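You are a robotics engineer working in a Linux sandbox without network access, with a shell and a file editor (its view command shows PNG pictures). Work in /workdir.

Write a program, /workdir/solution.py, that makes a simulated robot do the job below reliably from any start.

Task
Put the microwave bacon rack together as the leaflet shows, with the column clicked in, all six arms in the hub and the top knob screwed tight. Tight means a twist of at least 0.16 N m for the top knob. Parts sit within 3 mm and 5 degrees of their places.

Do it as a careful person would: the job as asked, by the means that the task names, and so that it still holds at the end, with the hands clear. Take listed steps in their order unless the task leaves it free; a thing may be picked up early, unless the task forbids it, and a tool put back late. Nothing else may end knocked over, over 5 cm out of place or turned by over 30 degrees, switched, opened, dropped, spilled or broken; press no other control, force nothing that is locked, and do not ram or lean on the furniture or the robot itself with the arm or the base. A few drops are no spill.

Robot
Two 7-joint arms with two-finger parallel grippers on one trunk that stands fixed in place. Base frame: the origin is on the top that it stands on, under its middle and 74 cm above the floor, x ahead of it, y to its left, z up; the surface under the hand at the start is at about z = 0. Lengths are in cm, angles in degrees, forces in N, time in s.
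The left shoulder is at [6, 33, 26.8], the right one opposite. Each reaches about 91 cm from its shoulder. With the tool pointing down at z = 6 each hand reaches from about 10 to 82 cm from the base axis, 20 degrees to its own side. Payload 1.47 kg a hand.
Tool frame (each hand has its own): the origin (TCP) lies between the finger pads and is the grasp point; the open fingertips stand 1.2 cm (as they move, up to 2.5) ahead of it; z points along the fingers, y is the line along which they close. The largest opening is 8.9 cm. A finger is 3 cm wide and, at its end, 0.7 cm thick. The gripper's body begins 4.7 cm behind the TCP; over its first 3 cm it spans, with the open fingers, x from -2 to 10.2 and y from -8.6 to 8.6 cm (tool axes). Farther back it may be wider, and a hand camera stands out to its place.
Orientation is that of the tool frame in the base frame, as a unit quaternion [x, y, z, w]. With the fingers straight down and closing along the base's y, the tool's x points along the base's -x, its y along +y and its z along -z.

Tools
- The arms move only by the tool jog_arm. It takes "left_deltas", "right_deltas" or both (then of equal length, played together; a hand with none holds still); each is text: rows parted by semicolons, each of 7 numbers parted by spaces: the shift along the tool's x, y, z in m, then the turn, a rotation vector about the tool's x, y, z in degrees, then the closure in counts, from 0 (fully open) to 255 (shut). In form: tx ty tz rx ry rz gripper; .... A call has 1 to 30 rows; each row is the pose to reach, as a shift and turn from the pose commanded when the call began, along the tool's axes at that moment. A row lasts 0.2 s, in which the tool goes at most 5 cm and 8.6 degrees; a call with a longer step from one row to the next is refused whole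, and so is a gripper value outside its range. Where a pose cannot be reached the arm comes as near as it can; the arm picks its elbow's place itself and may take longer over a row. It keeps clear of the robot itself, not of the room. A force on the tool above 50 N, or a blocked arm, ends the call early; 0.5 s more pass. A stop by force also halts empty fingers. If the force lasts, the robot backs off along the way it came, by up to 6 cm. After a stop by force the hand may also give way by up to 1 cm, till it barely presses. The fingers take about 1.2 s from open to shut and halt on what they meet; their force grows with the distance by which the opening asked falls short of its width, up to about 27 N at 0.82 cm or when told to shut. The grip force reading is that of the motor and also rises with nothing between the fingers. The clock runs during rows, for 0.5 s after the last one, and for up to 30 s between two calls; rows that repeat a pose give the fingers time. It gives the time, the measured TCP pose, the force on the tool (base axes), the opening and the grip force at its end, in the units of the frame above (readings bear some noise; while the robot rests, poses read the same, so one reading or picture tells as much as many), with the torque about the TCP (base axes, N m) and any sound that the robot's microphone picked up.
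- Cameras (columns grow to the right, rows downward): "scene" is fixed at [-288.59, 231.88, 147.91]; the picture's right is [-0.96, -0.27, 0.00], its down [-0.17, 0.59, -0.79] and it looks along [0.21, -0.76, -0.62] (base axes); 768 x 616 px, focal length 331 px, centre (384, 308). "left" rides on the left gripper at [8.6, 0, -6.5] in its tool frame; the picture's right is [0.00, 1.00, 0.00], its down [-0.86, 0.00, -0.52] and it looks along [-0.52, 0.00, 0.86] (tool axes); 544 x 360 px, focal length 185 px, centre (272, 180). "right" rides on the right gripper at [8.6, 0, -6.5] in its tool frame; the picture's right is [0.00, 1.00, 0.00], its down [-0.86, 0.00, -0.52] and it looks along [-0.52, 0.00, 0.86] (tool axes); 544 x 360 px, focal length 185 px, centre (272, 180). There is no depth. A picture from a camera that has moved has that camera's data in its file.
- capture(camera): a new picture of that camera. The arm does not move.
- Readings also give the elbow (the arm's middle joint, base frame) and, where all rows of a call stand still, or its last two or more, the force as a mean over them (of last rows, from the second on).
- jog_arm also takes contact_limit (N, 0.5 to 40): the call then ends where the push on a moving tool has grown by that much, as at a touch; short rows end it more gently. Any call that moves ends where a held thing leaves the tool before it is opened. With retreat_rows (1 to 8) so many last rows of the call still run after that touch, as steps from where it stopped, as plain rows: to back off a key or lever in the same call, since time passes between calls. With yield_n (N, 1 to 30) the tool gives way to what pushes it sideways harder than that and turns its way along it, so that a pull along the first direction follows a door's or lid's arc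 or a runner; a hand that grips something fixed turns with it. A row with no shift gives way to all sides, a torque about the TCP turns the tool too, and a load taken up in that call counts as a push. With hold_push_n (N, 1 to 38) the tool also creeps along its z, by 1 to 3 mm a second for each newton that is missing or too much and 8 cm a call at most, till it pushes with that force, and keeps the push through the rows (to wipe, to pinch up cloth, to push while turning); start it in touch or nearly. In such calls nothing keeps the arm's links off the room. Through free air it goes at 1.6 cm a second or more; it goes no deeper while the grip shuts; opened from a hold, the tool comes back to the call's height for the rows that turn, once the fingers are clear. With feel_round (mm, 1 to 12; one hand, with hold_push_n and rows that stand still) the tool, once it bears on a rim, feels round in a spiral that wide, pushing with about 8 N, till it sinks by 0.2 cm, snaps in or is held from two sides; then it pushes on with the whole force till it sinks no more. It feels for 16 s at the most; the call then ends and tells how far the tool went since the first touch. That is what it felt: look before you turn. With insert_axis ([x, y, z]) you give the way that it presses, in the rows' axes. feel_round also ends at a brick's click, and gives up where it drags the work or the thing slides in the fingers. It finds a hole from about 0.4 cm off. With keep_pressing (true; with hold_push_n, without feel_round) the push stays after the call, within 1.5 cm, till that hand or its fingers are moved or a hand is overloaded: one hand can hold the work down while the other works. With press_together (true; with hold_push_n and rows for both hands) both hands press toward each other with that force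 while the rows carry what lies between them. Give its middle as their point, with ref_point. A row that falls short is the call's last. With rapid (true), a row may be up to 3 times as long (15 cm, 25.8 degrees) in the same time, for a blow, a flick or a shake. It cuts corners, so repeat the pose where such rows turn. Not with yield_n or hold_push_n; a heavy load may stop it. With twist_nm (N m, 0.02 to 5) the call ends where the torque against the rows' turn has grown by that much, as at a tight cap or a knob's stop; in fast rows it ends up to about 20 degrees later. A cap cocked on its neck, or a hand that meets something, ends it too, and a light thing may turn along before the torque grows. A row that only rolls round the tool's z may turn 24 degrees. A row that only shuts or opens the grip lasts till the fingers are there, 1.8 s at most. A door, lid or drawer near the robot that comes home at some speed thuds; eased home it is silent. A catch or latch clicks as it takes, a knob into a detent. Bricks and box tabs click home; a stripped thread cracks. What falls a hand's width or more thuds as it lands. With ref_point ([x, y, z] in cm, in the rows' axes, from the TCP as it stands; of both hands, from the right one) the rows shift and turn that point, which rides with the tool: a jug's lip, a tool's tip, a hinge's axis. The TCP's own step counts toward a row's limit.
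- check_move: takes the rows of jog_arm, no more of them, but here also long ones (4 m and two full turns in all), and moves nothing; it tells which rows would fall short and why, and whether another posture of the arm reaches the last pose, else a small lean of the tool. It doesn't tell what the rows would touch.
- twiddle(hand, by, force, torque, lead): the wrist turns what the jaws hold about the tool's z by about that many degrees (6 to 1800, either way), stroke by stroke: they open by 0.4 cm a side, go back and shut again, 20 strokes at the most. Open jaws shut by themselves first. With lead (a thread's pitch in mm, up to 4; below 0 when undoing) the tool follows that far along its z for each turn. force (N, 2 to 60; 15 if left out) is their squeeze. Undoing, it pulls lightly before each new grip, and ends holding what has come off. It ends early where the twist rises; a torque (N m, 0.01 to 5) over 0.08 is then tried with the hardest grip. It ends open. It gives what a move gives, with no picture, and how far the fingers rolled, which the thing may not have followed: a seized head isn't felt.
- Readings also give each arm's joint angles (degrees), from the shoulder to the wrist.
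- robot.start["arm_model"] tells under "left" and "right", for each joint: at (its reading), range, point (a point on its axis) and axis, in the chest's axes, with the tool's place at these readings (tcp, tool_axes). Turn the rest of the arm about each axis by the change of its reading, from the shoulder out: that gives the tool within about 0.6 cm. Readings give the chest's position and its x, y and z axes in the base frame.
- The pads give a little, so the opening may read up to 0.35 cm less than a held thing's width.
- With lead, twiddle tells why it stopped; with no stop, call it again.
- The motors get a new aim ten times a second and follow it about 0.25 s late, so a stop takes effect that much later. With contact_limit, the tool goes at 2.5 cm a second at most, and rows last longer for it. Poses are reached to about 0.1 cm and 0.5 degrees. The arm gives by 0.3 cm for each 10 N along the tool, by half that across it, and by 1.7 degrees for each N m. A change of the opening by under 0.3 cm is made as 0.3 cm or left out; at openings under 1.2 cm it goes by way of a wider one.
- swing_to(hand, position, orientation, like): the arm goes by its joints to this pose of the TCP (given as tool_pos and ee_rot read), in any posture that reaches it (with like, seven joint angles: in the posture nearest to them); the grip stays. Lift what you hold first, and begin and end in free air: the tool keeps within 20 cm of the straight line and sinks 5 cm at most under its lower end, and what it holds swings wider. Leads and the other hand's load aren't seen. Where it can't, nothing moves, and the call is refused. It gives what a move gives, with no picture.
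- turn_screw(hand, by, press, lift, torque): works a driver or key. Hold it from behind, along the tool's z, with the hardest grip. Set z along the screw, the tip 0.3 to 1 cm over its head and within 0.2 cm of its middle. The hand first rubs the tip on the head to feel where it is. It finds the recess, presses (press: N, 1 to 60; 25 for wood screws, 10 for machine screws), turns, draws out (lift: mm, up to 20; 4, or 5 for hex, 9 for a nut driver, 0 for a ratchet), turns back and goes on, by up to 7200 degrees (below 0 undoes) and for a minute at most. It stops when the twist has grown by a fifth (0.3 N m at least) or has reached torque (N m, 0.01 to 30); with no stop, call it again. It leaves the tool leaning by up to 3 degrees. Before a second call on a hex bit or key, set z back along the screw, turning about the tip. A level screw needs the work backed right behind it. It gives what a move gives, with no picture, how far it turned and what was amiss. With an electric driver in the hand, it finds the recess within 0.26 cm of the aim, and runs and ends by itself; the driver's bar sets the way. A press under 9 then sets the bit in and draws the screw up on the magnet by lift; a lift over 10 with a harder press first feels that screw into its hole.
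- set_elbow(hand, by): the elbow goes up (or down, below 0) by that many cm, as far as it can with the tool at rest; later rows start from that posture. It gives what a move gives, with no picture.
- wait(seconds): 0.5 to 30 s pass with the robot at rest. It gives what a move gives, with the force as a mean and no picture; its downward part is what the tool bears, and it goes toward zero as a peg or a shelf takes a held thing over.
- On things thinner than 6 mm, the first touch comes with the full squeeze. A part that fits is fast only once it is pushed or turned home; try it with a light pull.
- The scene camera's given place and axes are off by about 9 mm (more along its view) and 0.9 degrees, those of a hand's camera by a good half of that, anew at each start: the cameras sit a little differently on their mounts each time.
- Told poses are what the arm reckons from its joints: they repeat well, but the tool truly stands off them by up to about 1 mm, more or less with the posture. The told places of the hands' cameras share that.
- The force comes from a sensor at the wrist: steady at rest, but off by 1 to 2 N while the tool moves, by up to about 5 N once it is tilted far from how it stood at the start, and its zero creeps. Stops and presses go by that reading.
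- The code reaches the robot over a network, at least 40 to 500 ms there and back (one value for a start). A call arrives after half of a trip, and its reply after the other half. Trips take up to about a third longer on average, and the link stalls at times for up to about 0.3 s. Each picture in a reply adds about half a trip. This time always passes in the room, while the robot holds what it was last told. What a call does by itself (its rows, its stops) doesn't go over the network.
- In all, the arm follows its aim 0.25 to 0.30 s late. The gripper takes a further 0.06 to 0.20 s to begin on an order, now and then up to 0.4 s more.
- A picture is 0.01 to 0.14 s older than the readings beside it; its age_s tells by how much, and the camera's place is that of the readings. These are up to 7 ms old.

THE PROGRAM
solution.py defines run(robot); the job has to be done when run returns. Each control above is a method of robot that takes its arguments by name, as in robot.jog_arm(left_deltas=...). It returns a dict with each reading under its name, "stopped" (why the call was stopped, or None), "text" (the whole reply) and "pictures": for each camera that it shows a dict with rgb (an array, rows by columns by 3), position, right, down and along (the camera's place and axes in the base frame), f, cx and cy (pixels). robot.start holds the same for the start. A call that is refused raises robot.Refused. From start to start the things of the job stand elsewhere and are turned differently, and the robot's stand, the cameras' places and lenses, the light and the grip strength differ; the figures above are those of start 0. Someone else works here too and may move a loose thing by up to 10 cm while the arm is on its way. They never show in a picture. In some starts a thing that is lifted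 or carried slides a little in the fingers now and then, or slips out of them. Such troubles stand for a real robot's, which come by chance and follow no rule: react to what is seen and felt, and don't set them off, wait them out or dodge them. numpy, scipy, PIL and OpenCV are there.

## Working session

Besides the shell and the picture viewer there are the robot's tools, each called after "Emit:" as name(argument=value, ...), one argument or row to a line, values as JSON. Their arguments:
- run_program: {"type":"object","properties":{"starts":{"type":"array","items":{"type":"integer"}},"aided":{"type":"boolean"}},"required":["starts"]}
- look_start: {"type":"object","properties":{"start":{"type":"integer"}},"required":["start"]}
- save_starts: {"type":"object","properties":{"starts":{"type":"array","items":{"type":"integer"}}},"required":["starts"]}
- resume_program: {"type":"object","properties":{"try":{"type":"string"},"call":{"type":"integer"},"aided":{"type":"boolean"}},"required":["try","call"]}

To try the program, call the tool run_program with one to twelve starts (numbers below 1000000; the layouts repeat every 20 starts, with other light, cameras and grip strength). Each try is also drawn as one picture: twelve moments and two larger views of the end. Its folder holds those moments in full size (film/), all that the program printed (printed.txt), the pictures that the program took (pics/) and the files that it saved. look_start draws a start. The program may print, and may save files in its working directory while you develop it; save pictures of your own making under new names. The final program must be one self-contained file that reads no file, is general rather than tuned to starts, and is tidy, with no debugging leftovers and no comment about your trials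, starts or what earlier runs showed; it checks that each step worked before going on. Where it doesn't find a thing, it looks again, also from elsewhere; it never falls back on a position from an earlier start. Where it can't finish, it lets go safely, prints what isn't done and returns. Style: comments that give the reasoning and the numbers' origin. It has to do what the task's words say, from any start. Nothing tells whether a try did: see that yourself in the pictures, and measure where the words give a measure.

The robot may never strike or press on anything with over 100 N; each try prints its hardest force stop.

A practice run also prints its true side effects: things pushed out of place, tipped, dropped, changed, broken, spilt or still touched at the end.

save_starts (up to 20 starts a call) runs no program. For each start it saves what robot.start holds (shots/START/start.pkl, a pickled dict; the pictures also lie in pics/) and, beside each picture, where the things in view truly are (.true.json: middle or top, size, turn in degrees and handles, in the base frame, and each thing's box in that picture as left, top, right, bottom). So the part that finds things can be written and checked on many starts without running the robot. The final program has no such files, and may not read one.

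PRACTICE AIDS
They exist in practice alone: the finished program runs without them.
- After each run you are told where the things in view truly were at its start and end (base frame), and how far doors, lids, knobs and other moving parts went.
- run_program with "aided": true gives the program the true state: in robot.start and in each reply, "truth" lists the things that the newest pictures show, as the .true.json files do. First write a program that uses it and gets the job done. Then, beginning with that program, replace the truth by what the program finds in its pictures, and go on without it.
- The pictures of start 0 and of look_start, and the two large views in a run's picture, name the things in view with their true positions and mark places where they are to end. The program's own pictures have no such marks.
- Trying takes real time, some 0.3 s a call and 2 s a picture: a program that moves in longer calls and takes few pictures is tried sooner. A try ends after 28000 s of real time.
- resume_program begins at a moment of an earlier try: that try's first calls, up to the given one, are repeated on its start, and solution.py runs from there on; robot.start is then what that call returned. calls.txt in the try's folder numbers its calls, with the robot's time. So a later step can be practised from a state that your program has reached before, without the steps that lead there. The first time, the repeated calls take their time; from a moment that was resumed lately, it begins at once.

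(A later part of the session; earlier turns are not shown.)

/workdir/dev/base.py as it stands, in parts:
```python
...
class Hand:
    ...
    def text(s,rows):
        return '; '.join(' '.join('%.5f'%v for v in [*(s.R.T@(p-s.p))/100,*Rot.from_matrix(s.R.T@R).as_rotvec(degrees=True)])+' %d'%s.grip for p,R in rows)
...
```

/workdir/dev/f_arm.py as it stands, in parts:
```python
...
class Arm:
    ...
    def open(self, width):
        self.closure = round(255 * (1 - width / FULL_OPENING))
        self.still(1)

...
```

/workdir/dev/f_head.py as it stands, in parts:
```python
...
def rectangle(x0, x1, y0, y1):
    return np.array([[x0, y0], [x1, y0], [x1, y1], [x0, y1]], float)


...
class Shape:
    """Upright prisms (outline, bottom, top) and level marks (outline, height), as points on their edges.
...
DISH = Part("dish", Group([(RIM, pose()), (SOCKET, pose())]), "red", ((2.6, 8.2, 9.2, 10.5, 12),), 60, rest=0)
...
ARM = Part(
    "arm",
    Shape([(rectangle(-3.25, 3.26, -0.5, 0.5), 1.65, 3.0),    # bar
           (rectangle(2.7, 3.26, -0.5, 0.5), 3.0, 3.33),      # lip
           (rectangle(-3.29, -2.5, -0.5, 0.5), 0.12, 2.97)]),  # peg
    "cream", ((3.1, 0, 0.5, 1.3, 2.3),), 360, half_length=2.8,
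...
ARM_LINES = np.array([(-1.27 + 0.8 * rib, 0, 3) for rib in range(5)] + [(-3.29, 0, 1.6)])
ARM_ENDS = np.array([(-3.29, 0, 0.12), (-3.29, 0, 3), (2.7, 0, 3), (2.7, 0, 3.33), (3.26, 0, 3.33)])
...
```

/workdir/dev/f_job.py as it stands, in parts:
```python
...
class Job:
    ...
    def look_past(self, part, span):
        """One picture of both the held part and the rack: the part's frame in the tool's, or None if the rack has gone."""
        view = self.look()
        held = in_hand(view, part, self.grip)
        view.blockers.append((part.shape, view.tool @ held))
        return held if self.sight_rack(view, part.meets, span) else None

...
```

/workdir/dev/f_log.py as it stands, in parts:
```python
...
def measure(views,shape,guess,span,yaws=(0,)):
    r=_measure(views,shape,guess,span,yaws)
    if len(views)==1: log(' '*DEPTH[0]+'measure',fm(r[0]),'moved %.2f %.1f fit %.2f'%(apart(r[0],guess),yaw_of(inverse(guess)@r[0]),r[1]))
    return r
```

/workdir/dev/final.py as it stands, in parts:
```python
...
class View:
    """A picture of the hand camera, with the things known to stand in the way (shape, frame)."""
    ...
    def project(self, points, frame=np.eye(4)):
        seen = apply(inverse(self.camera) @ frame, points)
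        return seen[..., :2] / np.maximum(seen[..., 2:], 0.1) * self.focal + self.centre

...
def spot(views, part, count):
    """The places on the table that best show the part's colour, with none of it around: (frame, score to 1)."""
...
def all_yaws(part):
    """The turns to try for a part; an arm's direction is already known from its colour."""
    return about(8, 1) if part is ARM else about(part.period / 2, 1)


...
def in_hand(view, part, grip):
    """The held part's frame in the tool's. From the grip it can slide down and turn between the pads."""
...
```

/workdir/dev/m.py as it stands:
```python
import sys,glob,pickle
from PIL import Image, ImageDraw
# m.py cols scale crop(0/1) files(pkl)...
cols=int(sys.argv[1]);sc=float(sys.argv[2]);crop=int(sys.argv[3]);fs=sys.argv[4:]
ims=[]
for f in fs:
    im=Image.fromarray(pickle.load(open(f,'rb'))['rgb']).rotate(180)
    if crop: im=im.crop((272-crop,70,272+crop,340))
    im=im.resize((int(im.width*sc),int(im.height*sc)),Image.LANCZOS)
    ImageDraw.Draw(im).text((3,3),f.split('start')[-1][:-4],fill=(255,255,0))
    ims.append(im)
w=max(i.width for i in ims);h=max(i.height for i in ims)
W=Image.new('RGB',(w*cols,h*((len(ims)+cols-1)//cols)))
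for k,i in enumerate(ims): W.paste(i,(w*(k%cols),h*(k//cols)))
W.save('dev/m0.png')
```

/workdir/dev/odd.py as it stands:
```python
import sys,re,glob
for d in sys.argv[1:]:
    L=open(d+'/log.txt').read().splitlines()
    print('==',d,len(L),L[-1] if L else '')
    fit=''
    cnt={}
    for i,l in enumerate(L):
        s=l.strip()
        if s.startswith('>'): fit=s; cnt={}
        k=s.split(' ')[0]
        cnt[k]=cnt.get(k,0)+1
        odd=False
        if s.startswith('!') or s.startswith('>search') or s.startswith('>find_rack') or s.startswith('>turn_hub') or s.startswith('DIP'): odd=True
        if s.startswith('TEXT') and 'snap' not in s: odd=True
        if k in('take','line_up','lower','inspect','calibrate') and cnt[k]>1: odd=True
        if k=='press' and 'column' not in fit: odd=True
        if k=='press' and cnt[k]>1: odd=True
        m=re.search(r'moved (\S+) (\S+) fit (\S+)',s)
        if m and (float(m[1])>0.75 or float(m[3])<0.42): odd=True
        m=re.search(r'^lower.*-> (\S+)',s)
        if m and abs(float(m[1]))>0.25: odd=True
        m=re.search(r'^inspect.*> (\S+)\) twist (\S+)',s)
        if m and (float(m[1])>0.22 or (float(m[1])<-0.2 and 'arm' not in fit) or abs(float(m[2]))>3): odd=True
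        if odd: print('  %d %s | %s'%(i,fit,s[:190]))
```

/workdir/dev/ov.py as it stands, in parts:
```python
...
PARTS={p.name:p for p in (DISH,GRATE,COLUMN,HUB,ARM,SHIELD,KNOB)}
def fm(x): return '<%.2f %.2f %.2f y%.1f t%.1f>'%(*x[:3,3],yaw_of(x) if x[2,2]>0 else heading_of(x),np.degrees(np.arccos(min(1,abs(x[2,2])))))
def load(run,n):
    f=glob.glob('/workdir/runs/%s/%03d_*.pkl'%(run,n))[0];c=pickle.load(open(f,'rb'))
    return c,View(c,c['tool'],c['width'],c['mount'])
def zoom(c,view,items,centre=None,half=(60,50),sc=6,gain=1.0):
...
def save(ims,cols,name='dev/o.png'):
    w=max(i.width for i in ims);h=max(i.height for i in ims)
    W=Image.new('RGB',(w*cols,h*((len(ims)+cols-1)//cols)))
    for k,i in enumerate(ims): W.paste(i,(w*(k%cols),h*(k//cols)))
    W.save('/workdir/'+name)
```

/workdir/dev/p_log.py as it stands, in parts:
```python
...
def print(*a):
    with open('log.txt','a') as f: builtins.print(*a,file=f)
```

Emit:
run_program(
  starts=[23,25,29,30,31,32,33,34,35,36,37,38],
  aided=true,
)

```text
start 23: the program ran to its end; ended at 676 s after 451 calls; force stops 0; side effects: none; picture: runs/024_start23/film.png
truly, at the start (base frame, cm): drip dish middle [31.5, 20.4, 1.5], turned -82.0 degrees; round grate middle [30.5, 53.4, 1.6], turned -91.0 degrees; rack hub middle [24.7, 39.5, 2.2], turned -91.0 degrees; rack arm middle [38.2, -17.7, 2.1], turned -82.0 degrees; rack arm middle [34.2, -18.3, 2.1], turned -82.0 degrees; rack arm middle [30.3, -18.9, 2.1], turned -82.0 degrees; splatter shield middle [26.2, -5.0, 2.5], turned -82.0 degrees; rack column middle [35.2, 38.7, 10.4], turned -91.0 degrees; bacon rack leaflet middle [54.9, 23.5, 13.3], turned -87.0 degrees; second bacon rack tray middle [26.9, -9.6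, 1.0], turned -82.0 degrees; first bacon rack tray middle [26.8, 48.3, 1.3], turned -91.0 degrees
truly, at the end (base frame, cm): drip dish middle [31.5, 20.4, 1.5], turned -82.0 degrees; round grate middle [31.6, 20.3, 2.0], turned -142.0 degrees; rack hub middle [31.6, 20.4, 15.8], turned -142.0 degrees; rack arm middle [35.4, 23.5, 16.0], turned 38.0 degrees; rack arm middle [30.9, 25.3, 16.0], turned 98.0 degrees; rack arm middle [27.7, 17.3, 16.0], turned -142.0 degrees; rack arm middle [32.3, 15.5, 16.0], turned -82.0 degrees; rack arm middle [36.1, 18.6, 16.0], turned -22.0 degrees; rack arm middle [27.0, 22.2, 16.0], turned 158.0 degrees; splatter shield middle [31.6, 20.4, 17.6], turned -46.0 degrees; rack column middle [31.5, 20.4, 10.8], turned -142.0 degrees; top knob middle [31.5, 20.4, 21.1], turned 166.0 degrees; bacon rack leaflet middle [54.9, 23.5, 13.3], turned -87.0 degrees; first bacon rack tray middle [26.8, 48.3, 1.3], turned -91.0 degrees; second bacon rack tray middle [26.9, -9.6, 1.0], turned -82.0 degrees
The rack is together and the knob is tight.

start 25: the program ran to its end; ended at 663 s after 436 calls; force stops 0; side effects: none; picture: runs/024_start25/film.png
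truly, at the start (base frame, cm): drip dish middle [23.9, 24.8, 1.5], turned -76.0 degrees; round grate middle [26.1, 58.7, 1.7], turned -90.0 degrees; rack hub middle [20.5, 44.7, 2.2], turned -90.0 degrees; rack arm middle [33.6, -13.2, 2.1], turned -85.0 degrees; rack arm middle [29.6, -13.6, 2.1], turned -85.0 degrees; rack arm middle [25.6, -14.0, 2.1], turned -85.0 degrees; rack arm middle [21.6, -14.4, 2.1], turned -85.0 degrees; splatter shield middle [22.3, 0.1, 2.5], turned -85.0 degrees; rack column middle [31.0, 44.0, 10.4], turned -90.0 degrees; bacon rack leaflet middle [50.3, 24.9, 13.3], turned -91.0 degrees; second bacon rack tray middle [22.7, -4.5, 1.0], turned -85.0 degrees; first bacon rack tray middle [22.5, 53.5, 1.3], turned -90.0 degrees
truly, at the end (base frame, cm): drip dish middle [24.0, 24.7, 1.5], turned -76.0 degrees; round grate middle [24.2, 24.7, 2.0], turned -166.0 degrees; rack hub middle [24.1, 24.7, 15.8], turned -136.0 degrees; rack arm middle [27.6, 28.2, 16.0], turned 44.0 degrees; rack arm middle [19.3, 26.1, 16.0], turned 164.0 degrees; rack arm middle [20.5, 21.3, 16.0], turned -136.0 degrees; rack arm middle [22.9, 29.5, 16.0], turned 104.0 degrees; rack arm middle [25.2, 19.9, 16.0], turned -76.0 degrees; rack arm middle [28.8, 23.4, 16.0], turned -16.0 degrees; splatter shield middle [24.1, 24.7, 17.6], turned -46.0 degrees; rack column middle [24.0, 24.7, 10.8], turned -136.0 degrees; top knob middle [24.0, 24.7, 21.1], turned 149.0 degrees; bacon rack leaflet middle [50.3, 24.9, 13.3], turned -91.0 degrees; first bacon rack tray middle [22.5, 53.5, 1.3], turned -90.0 degrees; second bacon rack tray middle [22.7, -4.5, 1.0], turned -85.0 degrees
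The rack is together and the knob is tight.

start 29: the program ran to its end; ended at 756 s after 446 calls; force stops 0; side effects: none; picture: runs/024_start29/film.png
truly, at the start (base frame, cm): drip dish middle [28.2, 19.2, 1.5], turned 0.0 degrees; round grate middle [30.3, 52.0, 1.6], turned -91.0 degrees; rack arm middle [38.2, -20.9, 2.1], turned -94.0 degrees; rack arm middle [34.2, -20.6, 2.1], turned -94.0 degrees; rack arm middle [30.2, -20.4, 2.1], turned -94.0 degrees; rack arm middle [26.2, -20.2, 2.1], turned -94.0 degrees; rack arm middle [22.2, -19.9, 2.1], turned -94.0 degrees; rack arm middle [18.2, -19.7, 2.1], turned -94.0 degrees; splatter shield middle [29.1, -6.0, 2.5], turned -94.0 degrees; rack column middle [34.9, 37.2, 10.4], turned -91.0 degrees; bacon rack leaflet middle [55.3, 22.2, 13.3], turned -86.0 degrees; second bacon rack tray middle [28.8, -10.6, 1.0], turned -94.0 degrees; first bacon rack tray middle [26.6, 46.8, 1.3], turned -91.0 degrees
truly, at the end (base frame, cm): drip dish middle [28.2, 19.2, 1.5], turned 0.0 degrees; round grate middle [28.3, 19.0, 2.0], turned -150.0 degrees; rack hub middle [28.3, 19.2, 15.8], turned -119.0 degrees; rack arm middle [33.2, 19.2, 16.0], turned 1.0 degrees; rack arm middle [30.8, 14.9, 16.0], turned -59.0 degrees; rack arm middle [25.9, 14.9, 16.0], turned -119.0 degrees; rack arm middle [23.3, 19.1, 16.0], turned -179.0 degrees; rack arm middle [25.7, 23.4, 16.0], turned 121.0 degrees; rack arm middle [30.7, 23.5, 16.0], turned 61.0 degrees; splatter shield middle [28.2, 19.2, 17.6], turned -67.0 degrees; rack column middle [28.2, 19.2, 10.8], turned -120.0 degrees; top knob middle [28.2, 19.2, 21.1], turned 162.0 degrees; bacon rack leaflet middle [55.3, 22.2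, 13.3], turned -86.0 degrees; first bacon rack tray middle [26.5, 46.8, 1.3], turned -91.0 degrees; second bacon rack tray middle [28.8, -10.6, 1.0], turned -94.0 degrees
The rack is together and the knob is tight.

start 30: the program ran to its end; ended at 702 s after 439 calls; force stops 0; side effects: none; picture: runs/024_start30/film.png
truly, at the start (base frame, cm): drip dish middle [23.6, 21.2, 1.5], turned -8.0 degrees; round grate middle [31.1, 53.7, 1.7], turned -90.0 degrees; rack hub middle [25.5, 39.7, 2.2], turned -90.0 degrees; rack arm middle [36.5, -20.5, 2.1], turned -96.0 degrees; rack arm middle [32.5, -20.0, 2.1], turned -96.0 degrees; rack arm middle [28.6, -19.6, 2.1], turned -96.0 degrees; splatter shield middle [28.1, -5.2, 2.5], turned -96.0 degrees; rack column middle [36.0, 39.0, 10.4], turned -90.0 degrees; bacon rack leaflet middle [54.6, 20.8, 13.3], turned -91.0 degrees; second bacon rack tray middle [27.6, -9.8, 1.0], turned -96.0 degrees; first bacon rack tray middle [27.5, 48.5, 1.3], turned -90.0 degrees
truly, at the end (base frame, cm): drip dish middle [23.7, 21.2, 1.5], turned -8.0 degrees; round grate middle [23.8, 21.2, 2.0], turned -158.0 degrees; rack hub middle [23.7, 21.2, 15.8], turned -129.0 degrees; rack arm middle [28.6, 20.5, 16.0], turned -9.0 degrees; rack arm middle [18.8, 22.0, 16.0], turned 171.0 degrees; rack arm middle [20.6, 17.3, 16.0], turned -129.0 degrees; rack arm middle [26.8, 25.0, 16.0], turned 51.0 degrees; rack arm middle [21.9, 25.8, 16.0], turned 111.0 degrees; rack arm middle [25.5, 16.6, 16.0], turned -69.0 degrees; splatter shield middle [23.7, 21.2, 17.6], turned -71.0 degrees; rack column middle [23.7, 21.2, 10.8], turned -128.0 degrees; top knob middle [23.7, 21.2, 21.1], turned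 166.0 degrees; bacon rack leaflet middle [54.6, 20.8, 13.3], turned -91.0 degrees; first bacon rack tray middle [27.5, 48.5, 1.3], turned -90.0 degrees; second bacon rack tray middle [27.6, -9.8, 1.0], turned -96.0 degrees
The rack is together and the knob is tight.

start 31: the program ran to its end; ended at 775 s after 500 calls; force stops 0; side effects: none; picture: runs/024_start31/film.png
truly, at the start (base frame, cm): drip dish middle [23.6, 18.5, 1.5], turned -104.0 degrees; round grate middle [31.3, 53.3, 1.6], turned -90.0 degrees; rack hub middle [25.6, 39.3, 2.2], turned -90.0 degrees; rack arm middle [37.0, -23.9, 2.1], turned -92.0 degrees; rack arm middle [33.0, -23.8, 2.1], turned -92.0 degrees; rack arm middle [29.0, -23.6, 2.1], turned -92.0 degrees; rack arm middle [25.0, -23.5, 2.1], turned -92.0 degrees; splatter shield middle [27.5, -9.3, 2.5], turned -92.0 degrees; rack column middle [36.1, 38.6, 10.4], turned -90.0 degrees; bacon rack leaflet middle [54.5, 23.8, 13.3], turned -89.0 degrees; second bacon rack tray middle [27.4, -13.9, 1.0], turned -92.0 degrees
truly, at the end (base frame, cm): drip dish middle [23.7, 18.4, 1.5], turned -104.0 degrees; round grate middle [23.8, 18.3, 2.0], turned -165.0 degrees; rack hub middle [23.7, 18.5, 15.8], turned -165.0 degrees; rack arm middle [18.9, 17.2, 16.0], turned -165.0 degrees; rack arm middle [28.4, 19.7, 16.0], turned 15.0 degrees; rack arm middle [22.3, 13.7, 16.0], turned -105.0 degrees; rack arm middle [20.2, 22.0, 16.0], turned 135.0 degrees; rack arm middle [25.0, 23.2, 16.0], turned 75.0 degrees; rack arm middle [27.1, 14.9, 16.0], turned -45.0 degrees; splatter shield middle [23.7, 18.4, 17.6], turned -69.0 degrees; rack column middle [23.7, 18.4, 10.8], turned -105.0 degrees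; top knob middle [23.7, 18.4, 21.1], turned 157.0 degrees; bacon rack leaflet middle [54.5, 23.8, 13.3], turned -89.0 degrees; first bacon rack tray middle [27.6, 48.1, 1.3], turned -90.0 degrees; second bacon rack tray middle [27.4, -13.9, 1.0], turned -92.0 degrees
The rack is together and the knob is tight.

start 32: the program ran to its end; ended at 653 s after 450 calls; force stops 0; side effects: none; picture: runs/024_start32/film.png
truly, at the start (base frame, cm): drip dish middle [23.8, 18.9, 1.5], turned 162.0 degrees; round grate middle [29.9, 53.1, 1.6], turned -87.0 degrees; rack hub middle [25.1, 38.8, 2.2], turned -87.0 degrees; rack arm middle [37.5, -19.7, 2.1], turned -80.0 degrees; rack arm middle [33.6, -20.4, 2.1], turned -80.0 degrees; rack arm middle [29.6, -21.1, 2.1], turned -80.0 degrees; splatter shield middle [25.2, -7.3, 2.5], turned -80.0 degrees; rack column middle [35.7, 38.7, 10.4], turned -87.0 degrees; bacon rack leaflet middle [53.8, 21.3, 13.3], turned -91.0 degrees; second bacon rack tray middle [26.0, -11.9, 1.0], turned -80.0 degrees
truly, at the end (base frame, cm): drip dish middle [24.0, 18.8, 1.5], turned 162.0 degrees; round grate middle [23.9, 18.9, 2.0], turned -167.0 degrees; rack hub middle [24.0, 18.9, 15.8], turned -138.0 degrees; rack arm middle [28.7, 17.3, 16.0], turned -18.0 degrees; rack arm middle [27.7, 22.1, 16.0], turned 42.0 degrees; rack arm middle [19.3, 20.4, 16.0], turned 162.0 degrees; rack arm middle [23.0, 23.7, 16.0], turned 102.0 degrees; rack arm middle [20.3, 15.6, 16.0], turned -138.0 degrees; rack arm middle [25.0, 14.0, 16.0], turned -78.0 degrees; splatter shield middle [24.0, 18.8, 17.6], turned -54.0 degrees; rack column middle [24.0, 18.8, 10.8], turned -137.0 degrees; top knob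 middle [24.0, 18.8, 21.1], turned 162.0 degrees; bacon rack leaflet middle [53.8, 21.3, 13.3], turned -91.0 degrees; first bacon rack tray middle [26.6, 47.7, 1.3], turned -86.0 degrees; second bacon rack tray middle [26.0, -11.9, 1.0], turned -80.0 degrees
The rack is together and the knob is tight.

start 33: the program ran to its end; ended at 749 s after 435 calls; force stops 0; side effects: none; picture: runs/024_start33/film.png
truly, at the start (base frame, cm): drip dish middle [37.6, 19.6, 1.5], turned -87.0 degrees; round grate middle [35.8, 52.6, 1.6], turned -92.0 degrees; rack hub middle [29.8, 38.7, 2.2], turned -92.0 degrees; rack arm middle [42.0, -20.7, 2.1], turned -91.0 degrees; rack arm middle [38.0, -20.6, 2.1], turned -91.0 degrees; rack arm middle [34.0, -20.6, 2.1], turned -91.0 degrees; rack arm middle [30.0, -20.5, 2.1], turned -91.0 degrees; rack arm middle [26.0, -20.5, 2.1], turned -91.0 degrees; rack arm middle [22.0, -20.4, 2.1], turned -91.0 degrees; splatter shield middle [32.2, -6.2, 2.5], turned -91.0 degrees; rack column middle [40.3, 37.7, 10.4], turned -92.0 degrees; bacon rack leaflet middle [60.8, 20.0, 13.3], turned -87.0 degrees; second bacon rack tray middle [32.1, -10.8, 1.0], turned -91.0 degrees; first bacon rack tray middle [32.0, 47.5, 1.3], turned -92.0 degrees
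truly, at the end (base frame, cm): drip dish middle [37.7, 19.6, 1.5], turned -87.0 degrees; round grate middle [37.8, 19.5, 2.0], turned -148.0 degrees; rack hub middle [37.7, 19.6, 15.8], turned -149.0 degrees; rack arm middle [37.7, 24.5, 16.0], turned 91.0 degrees; rack arm middle [33.5, 17.0, 16.0], turned -149.0 degrees; rack arm middle [37.8, 14.6, 16.0], turned -89.0 degrees; rack arm middle [42.1, 17.2, 16.0], turned -29.0 degrees; rack arm middle [33.4, 22.0, 16.0], turned 151.0 degrees; rack arm middle [42.0, 22.1, 16.0], turned 31.0 degrees; splatter shield middle [37.7, 19.6, 17.6], turned -58.0 degrees; rack column middle [37.7, 19.6, 10.8], turned -88.0 degrees; top knob middle [37.7, 19.6, 21.1], turned -178.0 degrees; bacon rack leaflet middle [60.8, 20.0, 13.3], turned -87.0 degrees; first bacon rack tray middle [32.0, 47.4, 1.3], turned -92.0 degrees; second bacon rack tray middle [32.1, -10.8, 1.0], turned -91.0 degrees
The rack is together and the knob is tight.

start 34: the program ran to its end; ended at 825 s after 443 calls; force stops 0; side effects: none; picture: runs/024_start34/film.png
truly, at the start (base frame, cm): drip dish middle [29.6, 19.3, 1.5], turned 159.0 degrees; round grate middle [35.8, 53.3, 1.6], turned -88.0 degrees; rack hub middle [30.6, 39.1, 2.2], turned -88.0 degrees; rack arm middle [44.2, -21.6, 2.1], turned -88.0 degrees; rack arm middle [40.2, -21.8, 2.1], turned -88.0 degrees; rack arm middle [36.2, -21.9, 2.1], turned -88.0 degrees; rack arm middle [32.2, -22.1, 2.1], turned -88.0 degrees; rack arm middle [28.2, -22.2, 2.1], turned -88.0 degrees; rack arm middle [24.2, -22.4, 2.1], turned -88.0 degrees; splatter shield middle [33.6, -7.7, 2.5], turned -88.0 degrees; rack column middle [41.2, 38.7, 10.4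], turned -88.0 degrees; bacon rack leaflet middle [58.7, 26.3, 13.3], turned -85.0 degrees; second bacon rack tray middle [33.8, -12.3, 1.0], turned -88.0 degrees; first bacon rack tray middle [32.4, 48.0, 1.3], turned -88.0 degrees
truly, at the end (base frame, cm): drip dish middle [29.7, 19.2, 1.5], turned 159.0 degrees; round grate middle [29.6, 19.3, 2.0], turned -142.0 degrees; rack hub middle [29.7, 19.2, 15.8], turned -141.0 degrees; rack arm middle [25.9, 16.1, 16.0], turned -141.0 degrees; rack arm middle [28.9, 24.1, 16.0], turned 99.0 degrees; rack arm middle [34.3, 17.5, 16.0], turned -21.0 degrees; rack arm middle [30.5, 14.3, 16.0], turned -81.0 degrees; rack arm middle [25.1, 21.0, 16.0], turned 159.0 degrees; rack arm middle [33.5, 22.3, 16.0], turned 39.0 degrees; splatter shield middle [29.7, 19.2, 17.6], turned -63.0 degrees; top knob middle [29.7, 19.2, 21.1], turned 179.0 degrees; bacon rack leaflet middle [58.7, 26.3, 13.3], turned -85.0 degrees; first bacon rack tray middle [32.4, 48.0, 1.3], turned -88.0 degrees; second bacon rack tray middle [33.8, -12.3, 1.0], turned -88.0 degrees
The rack is together and the knob is tight.

start 35: the program ran to its end; ended at 688 s after 448 calls; force stops 0; side effects: none; picture: runs/024_start35/film.png
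truly, at the start (base frame, cm): drip dish middle [29.0, 9.5, 1.5], turned -84.0 degrees; round grate middle [36.1, 43.7, 1.7], turned -90.0 degrees; rack hub middle [30.5, 29.7, 2.2], turned -90.0 degrees; rack arm middle [43.0, -27.3, 2.1], turned -80.0 degrees; rack arm middle [39.0, -28.0, 2.1], turned -80.0 degrees; rack arm middle [35.1, -28.7, 2.1], turned -80.0 degrees; rack arm middle [31.1, -29.4, 2.1], turned -80.0 degrees; splatter shield middle [30.6, -14.9, 2.5], turned -80.0 degrees; rack column middle [41.0, 29.0, 10.4], turned -90.0 degrees; bacon rack leaflet middle [61.4, 12.9, 13.3], turned -89.0 degrees; second bacon rack tray middle [31.4, -19.5, 1.0], turned -80.0 degrees
truly, at the end (base frame, cm): drip dish middle [29.1, 9.4, 1.5], turned -84.0 degrees; round grate middle [29.2, 9.4, 2.0], turned -144.0 degrees; rack hub middle [29.1, 9.4, 15.8], turned -144.0 degrees; rack arm middle [33.1, 12.3, 16.0], turned 36.0 degrees; rack arm middle [25.1, 6.5, 16.0], turned -144.0 degrees; rack arm middle [29.6, 4.5, 16.0], turned -84.0 degrees; rack arm middle [28.6, 14.3, 16.0], turned 96.0 degrees; rack arm middle [33.6, 7.4, 16.0], turned -24.0 degrees; rack arm middle [24.6, 11.4, 16.0], turned 156.0 degrees; splatter shield middle [29.1, 9.4, 17.6], turned -63.0 degrees; rack column middle [29.1, 9.4, 10.8], turned -144.0 degrees; top knob middle [29.1, 9.4, 21.1], turned -175.0 degrees; bacon rack leaflet middle [61.4, 12.9, 13.3], turned -89.0 degrees; first bacon rack tray middle [32.4, 38.5, 1.3], turned -90.0 degrees; second bacon rack tray middle [31.4, -19.5, 1.0], turned -80.0 degrees
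The rack is together and the knob is tight.

start 36: the program ran to its end; ended at 770 s after 450 calls; force stops 0; side effects: none; picture: runs/024_start36/film.png
truly, at the start (base frame, cm): drip dish middle [26.8, 24.9, 1.5], turned 157.0 degrees; round grate middle [36.1, 58.7, 1.7], turned -90.0 degrees; rack hub middle [30.5, 44.7, 2.2], turned -90.0 degrees; rack arm middle [41.9, -14.2, 2.1], turned -85.0 degrees; rack arm middle [37.9, -14.5, 2.1], turned -85.0 degrees; rack arm middle [33.9, -14.9, 2.1], turned -85.0 degrees; rack arm middle [29.9, -15.2, 2.1], turned -85.0 degrees; splatter shield middle [30.7, -0.8, 2.5], turned -85.0 degrees; rack column middle [41.0, 44.0, 10.4], turned -90.0 degrees; bacon rack leaflet middle [58.8, 29.5, 13.3], turned -96.0 degrees; second bacon rack tray middle [31.1, -5.4, 1.0], turned -85.0 degrees; first bacon rack tray middle [32.5, 53.5, 1.3], turned -90.0 degrees
truly, at the end (base frame, cm): drip dish middle [26.9, 24.9, 1.5], turned 157.0 degrees; round grate middle [27.0, 25.0, 2.0], turned -144.0 degrees; rack hub middle [26.9, 24.9, 15.8], turned -143.0 degrees; rack arm middle [22.4, 26.9, 16.0], turned 157.0 degrees; rack arm middle [31.5, 23.0, 16.0], turned -23.0 degrees; rack arm middle [23.0, 22.0, 16.0], turned -143.0 degrees; rack arm middle [27.5, 20.0, 16.0], turned -83.0 degrees; rack arm middle [30.9, 27.9, 16.0], turned 37.0 degrees; rack arm middle [26.3, 29.8, 16.0], turned 97.0 degrees; splatter shield middle [26.9, 24.9, 17.6], turned -53.0 degrees; rack column middle [26.9, 24.9, 10.8], turned -83.0 degrees; top knob middle [26.9, 24.9, 21.1], turned 176.0 degrees; bacon rack leaflet middle [58.8, 29.5, 13.3], turned -96.0 degrees; first bacon rack tray middle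 [32.4, 53.5, 1.3], turned -90.0 degrees; second bacon rack tray middle [31.1, -5.4, 1.0], turned -85.0 degrees
The rack is together and the knob is tight.

start 37: the program ran to its end; ended at 96 s after 51 calls; force stops 0; side effects: none; picture: runs/024_start37/film.png
truly, at the start (base frame, cm): drip dish middle [22.8, 13.5, 1.5], turned 78.0 degrees; round grate middle [30.1, 47.8, 1.6], turned -86.0 degrees; rack arm middle [37.2, -25.4, 2.1], turned -84.0 degrees; rack arm middle [33.3, -25.8, 2.1], turned -84.0 degrees; rack arm middle [29.3, -26.3, 2.1], turned -84.0 degrees; splatter shield middle [25.8, -12.2, 2.5], turned -84.0 degrees; rack column middle [36.1, 33.5, 10.4], turned -86.0 degrees; bacon rack leaflet middle [56.1, 14.9, 13.3], turned -93.0 degrees; second bacon rack tray middle [26.3, -16.8, 1.0], turned -84.0 degrees
truly, at the end (base frame, cm): drip dish middle [22.8, 13.5, 1.5], turned 78.0 degrees; round grate middle [30.1, 47.8, 1.6], turned -86.0 degrees; rack arm middle [37.2, -25.4, 2.1], turned -84.0 degrees; rack arm middle [33.3, -25.8, 2.1], turned -84.0 degrees; rack arm middle [29.3, -26.3, 2.1], turned -84.0 degrees; rack arm middle [25.3, -26.7, 2.1], turned -84.0 degrees; rack arm middle [21.3, -27.1, 2.1], turned -84.0 degrees; rack arm middle [17.3, -27.5, 2.1], turned -84.0 degrees; splatter shield middle [25.8, -12.2, 2.5], turned -84.0 degrees; rack column middle [36.1, 33.5, 10.4], turned -86.0 degrees; top knob middle [17.9, 39.6, 1.8], turned -86.0 degrees; second bacon rack tray middle [26.3, -16.8, 1.0], turned -84.0 degrees
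Stopped: the dish is not to be seen. Not done: finding the parts, the grate, the column, the hub, arm 1, arm 2, arm 3, arm 4, arm 5, arm 6, centring the hub, the shield, the knob, tightening the knob.

start 38: the program ran to its end; ended at 646 s after 450 calls; force stops 0; side effects: none; picture: runs/024_start38/film.png
truly, at the start (base frame, cm): drip dish middle [30.6, 24.5, 1.5], turned -56.0 degrees; round grate middle [36.1, 58.7, 1.7], turned -90.0 degrees; rack hub middle [30.5, 44.7, 2.2], turned -90.0 degrees; rack arm middle [42.3, -20.0, 2.1], turned -99.0 degrees; rack arm middle [38.3, -19.4, 2.1], turned -99.0 degrees; rack arm middle [34.4, -18.7, 2.1], turned -99.0 degrees; rack arm middle [30.4, -18.1, 2.1], turned -99.0 degrees; rack arm middle [26.5, -17.5, 2.1], turned -99.0 degrees; rack arm middle [22.5, -16.8, 2.1], turned -99.0 degrees; splatter shield middle [34.7, -4.3, 2.5], turned -99.0 degrees; rack column middle [41.0, 44.0, 10.4], turned -90.0 degrees; top knob middle [23.3, 51.5, 1.8], turned -90.0 degrees; second bacon rack tray middle [33.9, -8.8, 1.0], turned -99.0 degrees; bacon rack leaflet middle [58.8, 32.5, 13.3], turned -89.0 degrees
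truly, at the end (base frame, cm): drip dish middle [30.7, 24.5, 1.5], turned -56.0 degrees; round grate middle [30.8, 24.5, 2.0], turned -145.0 degrees; rack hub middle [30.7, 24.5, 15.8], turned -114.0 degrees; rack arm middle [28.7, 20.0, 16.0], turned -114.0 degrees; rack arm middle [32.7, 29.1, 16.0], turned 66.0 degrees; rack arm middle [35.6, 25.1, 16.0], turned 6.0 degrees; rack arm middle [25.8, 24.0, 16.0], turned -174.0 degrees; rack arm middle [27.8, 28.5, 16.0], turned 126.0 degrees; rack arm middle [33.6, 20.6, 16.0], turned -54.0 degrees; splatter shield middle [30.7, 24.6, 17.6], turned -66.0 degrees; rack column middle [30.7, 24.5, 10.8], turned -115.0 degrees; top knob middle [30.7, 24.5, 21.1], turned -178.0 degrees; bacon rack leaflet middle [58.8, 32.5, 13.3], turned -89.0 degrees; first bacon rack tray middle [32.5, 53.5, 1.3], turned -90.0 degrees
The rack is together and the knob is tight.
```

```bash
cd /workdir; python dev/odd.py runs/024_start*; cat runs/024_start37/log.txt | grep -v '^pic' | cut -c1-170; python dev/m.py 3 0.8 0 runs/024_start37/00[0-8]*.pkl
```

```text
== runs/024_start23 255 >withdraw ()
  72 >fit (hub) | press (6.00 4)  -> None <31.60 20.23 20.04 y148.8 t9.3> F[-0.7  3.4  1.3] T-0.03 w2.68
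  92 >fit (arm 0) | press (6.00 4)  -> None <34.18 22.48 19.49 y38.3 t5.5> F[0.2 0.  0. ] T-0.01 w0.99
  136 >fit (arm 4) | DIP 1.5 [ 20.8 -42.5  -1.2 144.   -0.3  79.  -62.2] [117.83  24.85 -61.72  89.75  22.17  78.74 151.78]
  144 >fit (arm 4) | DIP 1.6 [116.   23.8 -59.2  89.8  20.7  78.3 153.4] [ 31.68 -34.46  -0.   139.26  -0.1   75.06 129.02]
  157 >fit (arm 2) | DIP 5.1 [ 29.9 -34.6   1.4 139.3   1.3  74.8 128.1] [137.07  33.09 -79.14  92.1   32.76  82.32 152.79]
  165 >fit (arm 2) | DIP 3.2 [133.9  28.9 -73.   91.8  27.8  80.3 156.3] [ 27.34 -46.68  -0.01 146.22   0.16  80.45   6.24]
  178 >fit (arm 5) | DIP 2.0 [ 25.7 -38.2   0.2 140.3   1.1  86.1   4.8] [124.61  23.67 -63.8   91.81  21.61  78.1  156.07]
== runs/024_start25 254 >withdraw ()
  96 >fit (arm 3) | DIP 2.1 [  16.2  -55.5   -0.2  150.1   -0.4   85.2 -120.3] [133.39   9.51 -71.07 104.16   9.4   72.96 154.95]
  104 >fit (arm 3) | DIP 1.1 [128.1   8.  -65.  103.9   7.8  73.  156.3] [ 34.21 -61.22  -0.   152.16  -0.04  89.22  78.11]
  117 >fit (arm 1) | DIP 1.2 [ 30.2 -61.1   2.4 152.    2.2  89.5  75.6] [-27.65 -17.77  89.98 106.23  18.45  74.58 152.36]
  125 >fit (arm 1) | DIP 1.0 [-27.7 -18.9  89.4 106.3  19.5  74.9 151.3] [ 15.58 -63.89   0.01 153.04   0.15  90.78 -60.17]
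  138 >fit (arm 4) | DIP 0.9 [ 17.3 -63.3  -0.4 152.7  -1.1  91.1 -59.1] [-18.17 -17.5   85.45 107.93  18.14  74.29 157.4 ]
  153 >fit (arm 4) | press (6.00 4)  -> None <24.76 21.50 19.27 y-77.3 t0.7> F[ 0.4  1.1 -0.4] T0.02 w1.00
== runs/024_start29 251 >withdraw ()
  72 >fit (hub) | press (6.00 4)  -> None <28.53 19.05 20.10 y166.5 t10.5> F[-1.4  2.3  1. ] T-0.01 w2.67
== runs/024_start30 249 >withdraw ()
  186 >fit (arm 5) | press (6.00 4)  -> None <24.85 18.14 19.46 y-68.7 t4.4> F[0.5 0.2 0.6] T0.01 w1.00
== runs/024_start31 276 >withdraw ()
  72 >fit (hub) | press (6.00 4)  -> None <23.72 18.38 20.41 y123.0 t6.9> F[-1.   0.5 -0.4] T0.00 w2.62
  92 >fit (arm 0) | press (6.00 4)  -> None <26.65 19.28 20.62 y15.4 t10.1> F[-1.5  0.8  5.5] T-0.01 w0.99
  93 >fit (arm 0) | press (6.00 4)  -> None <26.46 19.31 19.97 y15.5 t10.2> F[-1.1 -0.3  0.3] T0.00 w0.99
  94 >fit (arm 0) | press (6.00 4)  -> None <26.48 19.26 19.82 y15.4 t10.1> F[-1.7  1.8  5.7] T-0.06 w0.99
  95 >fit (arm 0) | press (6.00 4)  -> None <26.40 19.27 19.79 y15.4 t10.2> F[0.4 1.2 5.3] T-0.03 w0.99
  96 >fit (arm 0) | press (6.00 4)  -> None <26.43 19.38 19.72 y15.4 t10.2> F[ 0.2 -1.3  5.6] T0.04 w0.99
  97 >fit (arm 0) | press (6.00 4)  -> None <26.47 19.31 19.61 y15.4 t10.0> F[-1.1  1.5  5.6] T-0.05 w0.99
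  98 >fit (arm 0) | lower (<26.61 19.34 19.11 y15.4 t10.3>)  -> 0.50 <26.44 19.34 19.61 y15.3 t10.1> F[0.3 0.1 5.9] T0.00 w0.99
  101 >fit (arm 0) | inspect (arm 0)  -> (<28.33 19.78 14.61 y15.1 t3.0> 0.35) twist 0.1
  105 >fit (arm 0) | measure <27.71 19.62 14.64 y15.2 t3.0> moved 0.29 0.0 fit 0.39
  106 >fit (arm 0) | take (arm <28.33 19.78 14.61 y15.1 t3.0>)  -> None <26.77 19.38 19.10 y15.2 t0.2> F[-0.1  0.   0.4] T0.00 w0.99
  113 >fit (arm 0) | line_up (arm 0)  -> <26.98 19.41 18.65 y14.9 t1.1> <26.96 19.36 21.94 y14.5 t1.0> F[-0.3  0.6  0. ] T0.01 w0.99
  114 >fit (arm 0) | press (6.00 4)  -> None <26.97 19.36 18.97 y14.5 t1.4> F[-3.3 -1.2  4.8] T0.03 w0.99
  115 >fit (arm 0) | press (6.00 4)  -> None <26.98 19.30 18.97 y14.5 t1.3> F[-3.2  1.9  7.2] T-0.01 w0.99
  116 >fit (arm 0) | press (6.00 4)  -> None <26.94 19.34 18.98 y14.6 t1.0> F[ 0.3 -0.2  5.7] T0.00 w0.99
  117 >fit (arm 0) | lower (<26.98 19.41 18.65 y14.9 t1.1>)  -> 0.33 <26.94 19.34 18.98 y14.6 t1.0> F[ 0.3 -0.2  5.7] T0.00 w0.99
  120 >fit (arm 0) | inspect (arm 0)  -> (<28.30 19.71 14.25 y14.9 t3.0> -0.01) twist -0.1
== runs/024_start32 250 >withdraw ()
  172 >fit (arm 5) | DIP 2.3 [ 32.5 -57.7   0.6 151.   -0.6  87.  -45.2] [131.42  37.15 -75.8   85.57  35.99  85.05 154.54]
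  180 >fit (arm 5) | DIP 2.3 [128.9  31.9 -68.6  86.2  29.4  82.1 158.7] [ 43.63 -45.2    0.   145.52  -0.24  79.59 145.65]
== runs/024_start33 249 >withdraw ()
  186 >fit (arm 5) | press (6.00 4)  -> None <40.57 17.86 19.63 y-28.9 t1.0> F[-1.4  0.6  0.1] T0.01 w1.00
== runs/024_start34 249 >withdraw ()
  186 >fit (arm 5) | press (6.00 4)  -> None <30.16 15.83 19.36 y-80.9 t1.4> F[-0.8  0.5  0.5] T0.02 w0.99
== runs/024_start35 250 >withdraw ()
  72 >fit (hub) | lower (<28.97 9.44 18.78 y118.6 t0.1>)  -> 0.29 <28.90 9.47 19.07 y119.0 t0.2> F[ 0.9  0.6 -1.1] T-0.01 w2.76 STOP
== runs/024_start36 251 >withdraw ()
  122 >fit (arm 1) | DIP 1.4 [123.7  12.8 -62.3 100.4  11.6  73.7 154.1] [  14.47  -48.19   -0.02  146.92   -0.23   81.4  -128.15]
  154 >fit (arm 2) | DIP 1.4 [ 26.2 -56.9   2.  150.6   1.8  86.2  64.1] [133.     9.96 -66.1  102.97   9.52  73.17 158.9 ]
  162 >fit (arm 2) | DIP 0.8 [127.4   8.1 -59.5 103.2   7.4  72.8 161.2] [ 13.05 -56.36  -0.02 150.46  -0.12  85.84 -69.81]
== runs/024_start37 21 >withdraw ()
== runs/024_start38 256 >withdraw ()
  72 >fit (hub) | press (6.00 4)  -> None <30.65 24.60 19.35 y-179.2 t0.4> F[-2.  -0.3 -0.2] T0.00 w2.76
  172 >fit (arm 2) | press (6.00 4)  -> None <28.48 27.37 19.67 y126.6 t0.3> F[-0.5  0.8  0.3] T-0.02 w1.00
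  227 >fit (knob) | measure <23.12 51.55 0.45 y0.0 t0.0> moved 0.08 0.0 fit 0.33
find (() dish)  -> () 
find (() dish)  -> () 
find (() dish)  -> () 
find (() dish)  -> () 
>withdraw ()
```

View /workdir/dev/m0.png

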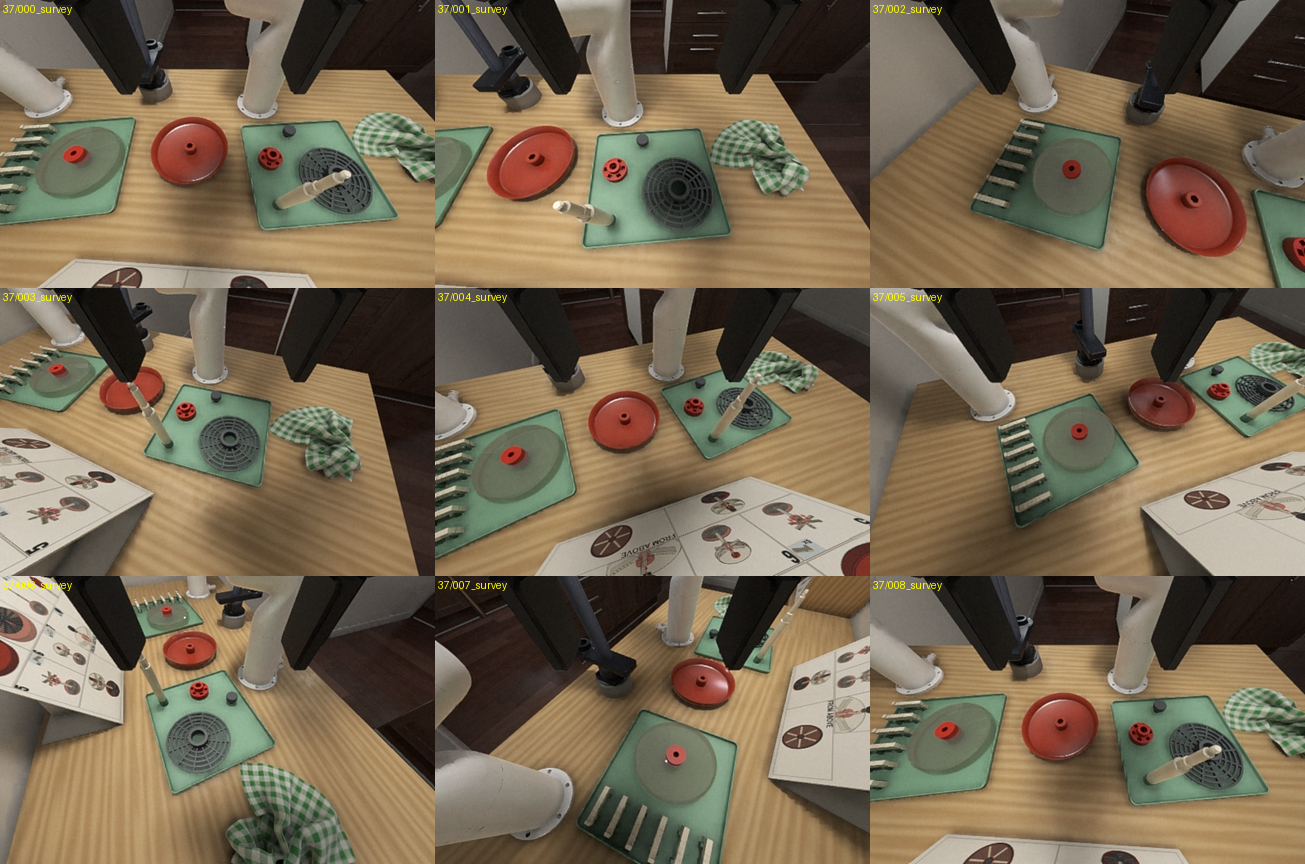

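```bash
cd /workdir; export OMP_NUM_THREADS=1 OPENBLAS_NUM_THREADS=1; sed -n 58,76p runs/024_start29/log.txt | cut -c1-170; sed -n 77,100p runs/024_start31/log.txt | cut -c1-170; cat > dev/r6.py <<'E'
exec(open('/workdir/dev/ov.py').read())
import os
vs=[load('024_start37',k)[1] for k in range(3)]
for f,s in spot(vs,DISH,3): print(fm(f),s,measure(vs,DISH.shape,f,.8,all_yaws(DISH)[::3])[1])
for run in sorted(os.listdir('runs')):
    if not run[:3] in('021','022','024'): continue
    for f in sorted(glob.glob('runs/%s/*look_past.pkl'%run)):
        c=pickle.load(open(f,'rb'))
        if c['held']=='column': continue
        part=PARTS[c['held']]
        v=View(c,c['tool'],c['width'],c['mount']); h=v.tool@in_hand(v,part,c['grip'])
        t=[x for x in c['truth'] if c['held'] in x['name'] and 'tray' not in x['name']]
        if not t: continue
        t=min(t,key=lambda x:np.linalg.norm(np.array(x['centre'])-h[:3,3]))
        tl=np.degrees(np.arccos(h[2,2]))
        if abs(tl-t['tilt'])>1.5 or t['tilt']>6: print(run,f[-18:-14],c['held'],'est %.1f'%tl,'true',t['tilt'])
E
python dev/r6.py
```

```text
>fit (hub)
  pic 20
  measure <24.46 38.06 0.45 y29.0 t0.0> moved 0.04 0.1 fit 0.92
  pic 21
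  measure <24.38 38.04 0.45 y28.9 t0.0> moved 0.08 -0.1 fit 0.89
  pic 22
  measure <24.35 38.04 0.45 y29.4 t0.0> moved 0.03 0.5 fit 0.82
 take (hub <24.50 38.04 0.45 y28.9 t0.0>)  -> None <24.72 38.13 5.40 y-164.9 t10.3> F[-0.2  0.2  0.4] T0.02 w2.67 
  pic 23
  in_hand (hub <0.52 -0.01 4.94 y166.0 t10.3>)  -> <0.53 -0.02 4.92 y166.3 t10.5> 
  measure <28.23 19.15 0.00 y-59.9 t0.0> moved 0.05 -0.0 fit 0.82
  pic 24
  in_hand (hub <0.52 -0.01 4.94 y166.0 t10.3>)  -> <0.53 -0.02 4.92 y166.4 t10.4> 
  measure <28.23 19.14 0.00 y-59.9 t0.0> moved 0.01 -0.0 fit 0.87
 line_up (hub 0)  -> <28.59 19.04 18.98 y166.2 t10.4> <28.60 19.05 26.08 y166.6 t10.4> F[-0.5  0.2  0.3] T0.02 w2.67 
  press (6.00 4)  -> None <28.53 19.05 20.10 y166.5 t10.5> F[-1.4  2.3  1. ] T-0.01 w2.67 
 lower (<28.59 19.04 18.98 y166.2 t10.4>)  -> 0.04 <28.54 19.11 19.02 y166.5 t10.4> F[-0.9  0.2  1.3] T0.01 w2.67 STOP
  pic 25
  measure <28.22 19.12 0.00 y-59.9 t0.0> moved 0.03 -0.0 fit 0.83
 inspect (hub 0)  -> (<23.61 18.46 14.19 y15.4 t0.0> 0.14) twist 0.0
>fit (arm 0)
  pic 26
  measure <32.94 -23.83 0.45 y-92.1 t0.0> moved 0.15 0.3 fit 0.98
  pic 27
  measure <32.92 -23.81 0.45 y-92.0 t0.0> moved 0.03 0.1 fit 1.00
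  pic 28
  measure <32.81 -23.88 0.45 y-91.9 t0.0> moved 0.13 -0.0 fit 0.82
 take (arm <32.97 -23.68 0.45 y-92.4 t0.0>)  -> None <32.90 -22.42 4.88 y-91.9 t0.2> F[-0.6  0.   0. ] T0.00 w0.99 
  pic 29
  in_hand (arm <-1.39 -0.03 4.43 y0.0 t0.2>)  -> <-1.28 -0.03 4.47 y0.0 t2.5> 
  measure <23.60 18.46 0.00 y14.8 t0.0> moved 0.05 -0.2 fit 0.77
  pic 30
  in_hand (arm <-1.39 -0.03 4.43 y0.0 t0.2>)  -> <-0.91 -0.03 4.92 y0.0 t10.3> 
  measure <23.63 18.46 0.00 y15.1 t0.0> moved 0.03 0.2 fit 0.77
 line_up (arm 0)  -> <26.61 19.34 19.11 y15.4 t10.3> <26.54 19.34 22.33 y15.5 t10.1> F[-0.1  0.1  0.1] T0.00 w0.99 
  press (6.00 4)  -> None <26.65 19.28 20.62 y15.4 t10.1> F[-1.5  0.8  5.5] T-0.01 w0.99 
  press (6.00 4)  -> None <26.46 19.31 19.97 y15.5 t10.2> F[-1.1 -0.3  0.3] T0.00 w0.99 
  press (6.00 4)  -> None <26.48 19.26 19.82 y15.4 t10.1> F[-1.7  1.8  5.7] T-0.06 w0.99 
  press (6.00 4)  -> None <26.40 19.27 19.79 y15.4 t10.2> F[0.4 1.2 5.3] T-0.03 w0.99 
  press (6.00 4)  -> None <26.43 19.38 19.72 y15.4 t10.2> F[ 0.2 -1.3  5.6] T0.04 w0.99 
  press (6.00 4)  -> None <26.47 19.31 19.61 y15.4 t10.0> F[-1.1  1.5  5.6] T-0.05 w0.99 
 lower (<26.61 19.34 19.11 y15.4 t10.3>)  -> 0.50 <26.44 19.34 19.61 y15.3 t10.1> F[0.3 0.1 5.9] T0.00 w0.99 
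  pic 31
<22.00 12.75 0.00 y0.0 t0.0> 0.6691254079341888 0.4356244
<22.25 15.75 0.00 y0.0 t0.0> 0.32660725712776184 0.35124418
<21.75 9.75 0.00 y0.0 t0.0> 0.31701037287712097 0.39154893
022_start21 /065 arm est 1.6 true 0
022_start24 /060 arm est 1.7 true 0
022_start27 /059 arm est 3.5 true 0
022_start27 /060 arm est 5.6 true 3
022_start28 /029 arm est 5.1 true 3
022_start28 /030 arm est 0.2 true 2
022_start28 /054 arm est 5.5 true 4
022_start28 /061 arm est 1.5 true 0
024_start23 /053 arm est 8.0 true 8
024_start31 /029 arm est 2.4 true 4
024_start31 /030 arm est 7.9 true 2
024_start31 /034 arm est 4.1 true 0
024_start31 /035 arm est 0.4 true 4
024_start32 /059 arm est 2.1 true 0
024_start32 /060 arm est 0.4 true 2
024_start33 /059 arm est 1.6 true 0
024_start33 /060 arm est 0.4 true 2
024_start34 /059 arm est 1.7 true 0
024_start34 /060 arm est 0.3 true 2
024_start35 /029 arm est 1.7 true 0
024_start35 /030 arm est 0.4 true 2
```

```bash
cd /workdir; export OMP_NUM_THREADS=1 OPENBLAS_NUM_THREADS=1; cat > dev/r7.py <<'E'
exec(open('/workdir/dev/ov.py').read())
ims=[]
for run,n in (('024_start31',28),('024_start31',29),('024_start31',30),('024_start31',34),('022_start27',59),('022_start27',60),('024_start34',59),('022_start28',29)):
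    c,v=load(run,n); g=c['grip'] if c['name']!='take' else load(run,n+1)[0]['grip']
    h=c['tool']@in_hand(v,ARM,g)
    im=zoom(c,v,[(Shape([],[(rectangle(0,.01,-.1,.1),0)]),h)],centre=v.project([-.5,0,2.5],c['tool']@g),half=(16,68),sc=7,gain=1.6)
    d=ImageDraw.Draw(im); ce=v.project([-.5,0,2.5],c['tool']@g); x0,y0=int(ce[0]-16),int(ce[1]-68)
    for P,col in ((ARM_LINES,(0,255,0)),(ARM_ENDS,(255,0,0))):
        for p in v.project(P,h):
            y=im.height-(p[1]-y0+.5)*7; d.line((30,y,60,y),fill=col)
        for p in v.project(P,c['tool']@g):
            y=im.height-(p[1]-y0+.5)*7; d.line((165,y,195,y),fill=(0,150,255))
    d.text((3,3),run[-2:]+'/%d'%n); ims.append(im)
save(ims,8)
E
python dev/r7.py
```

```text
(no output)
```

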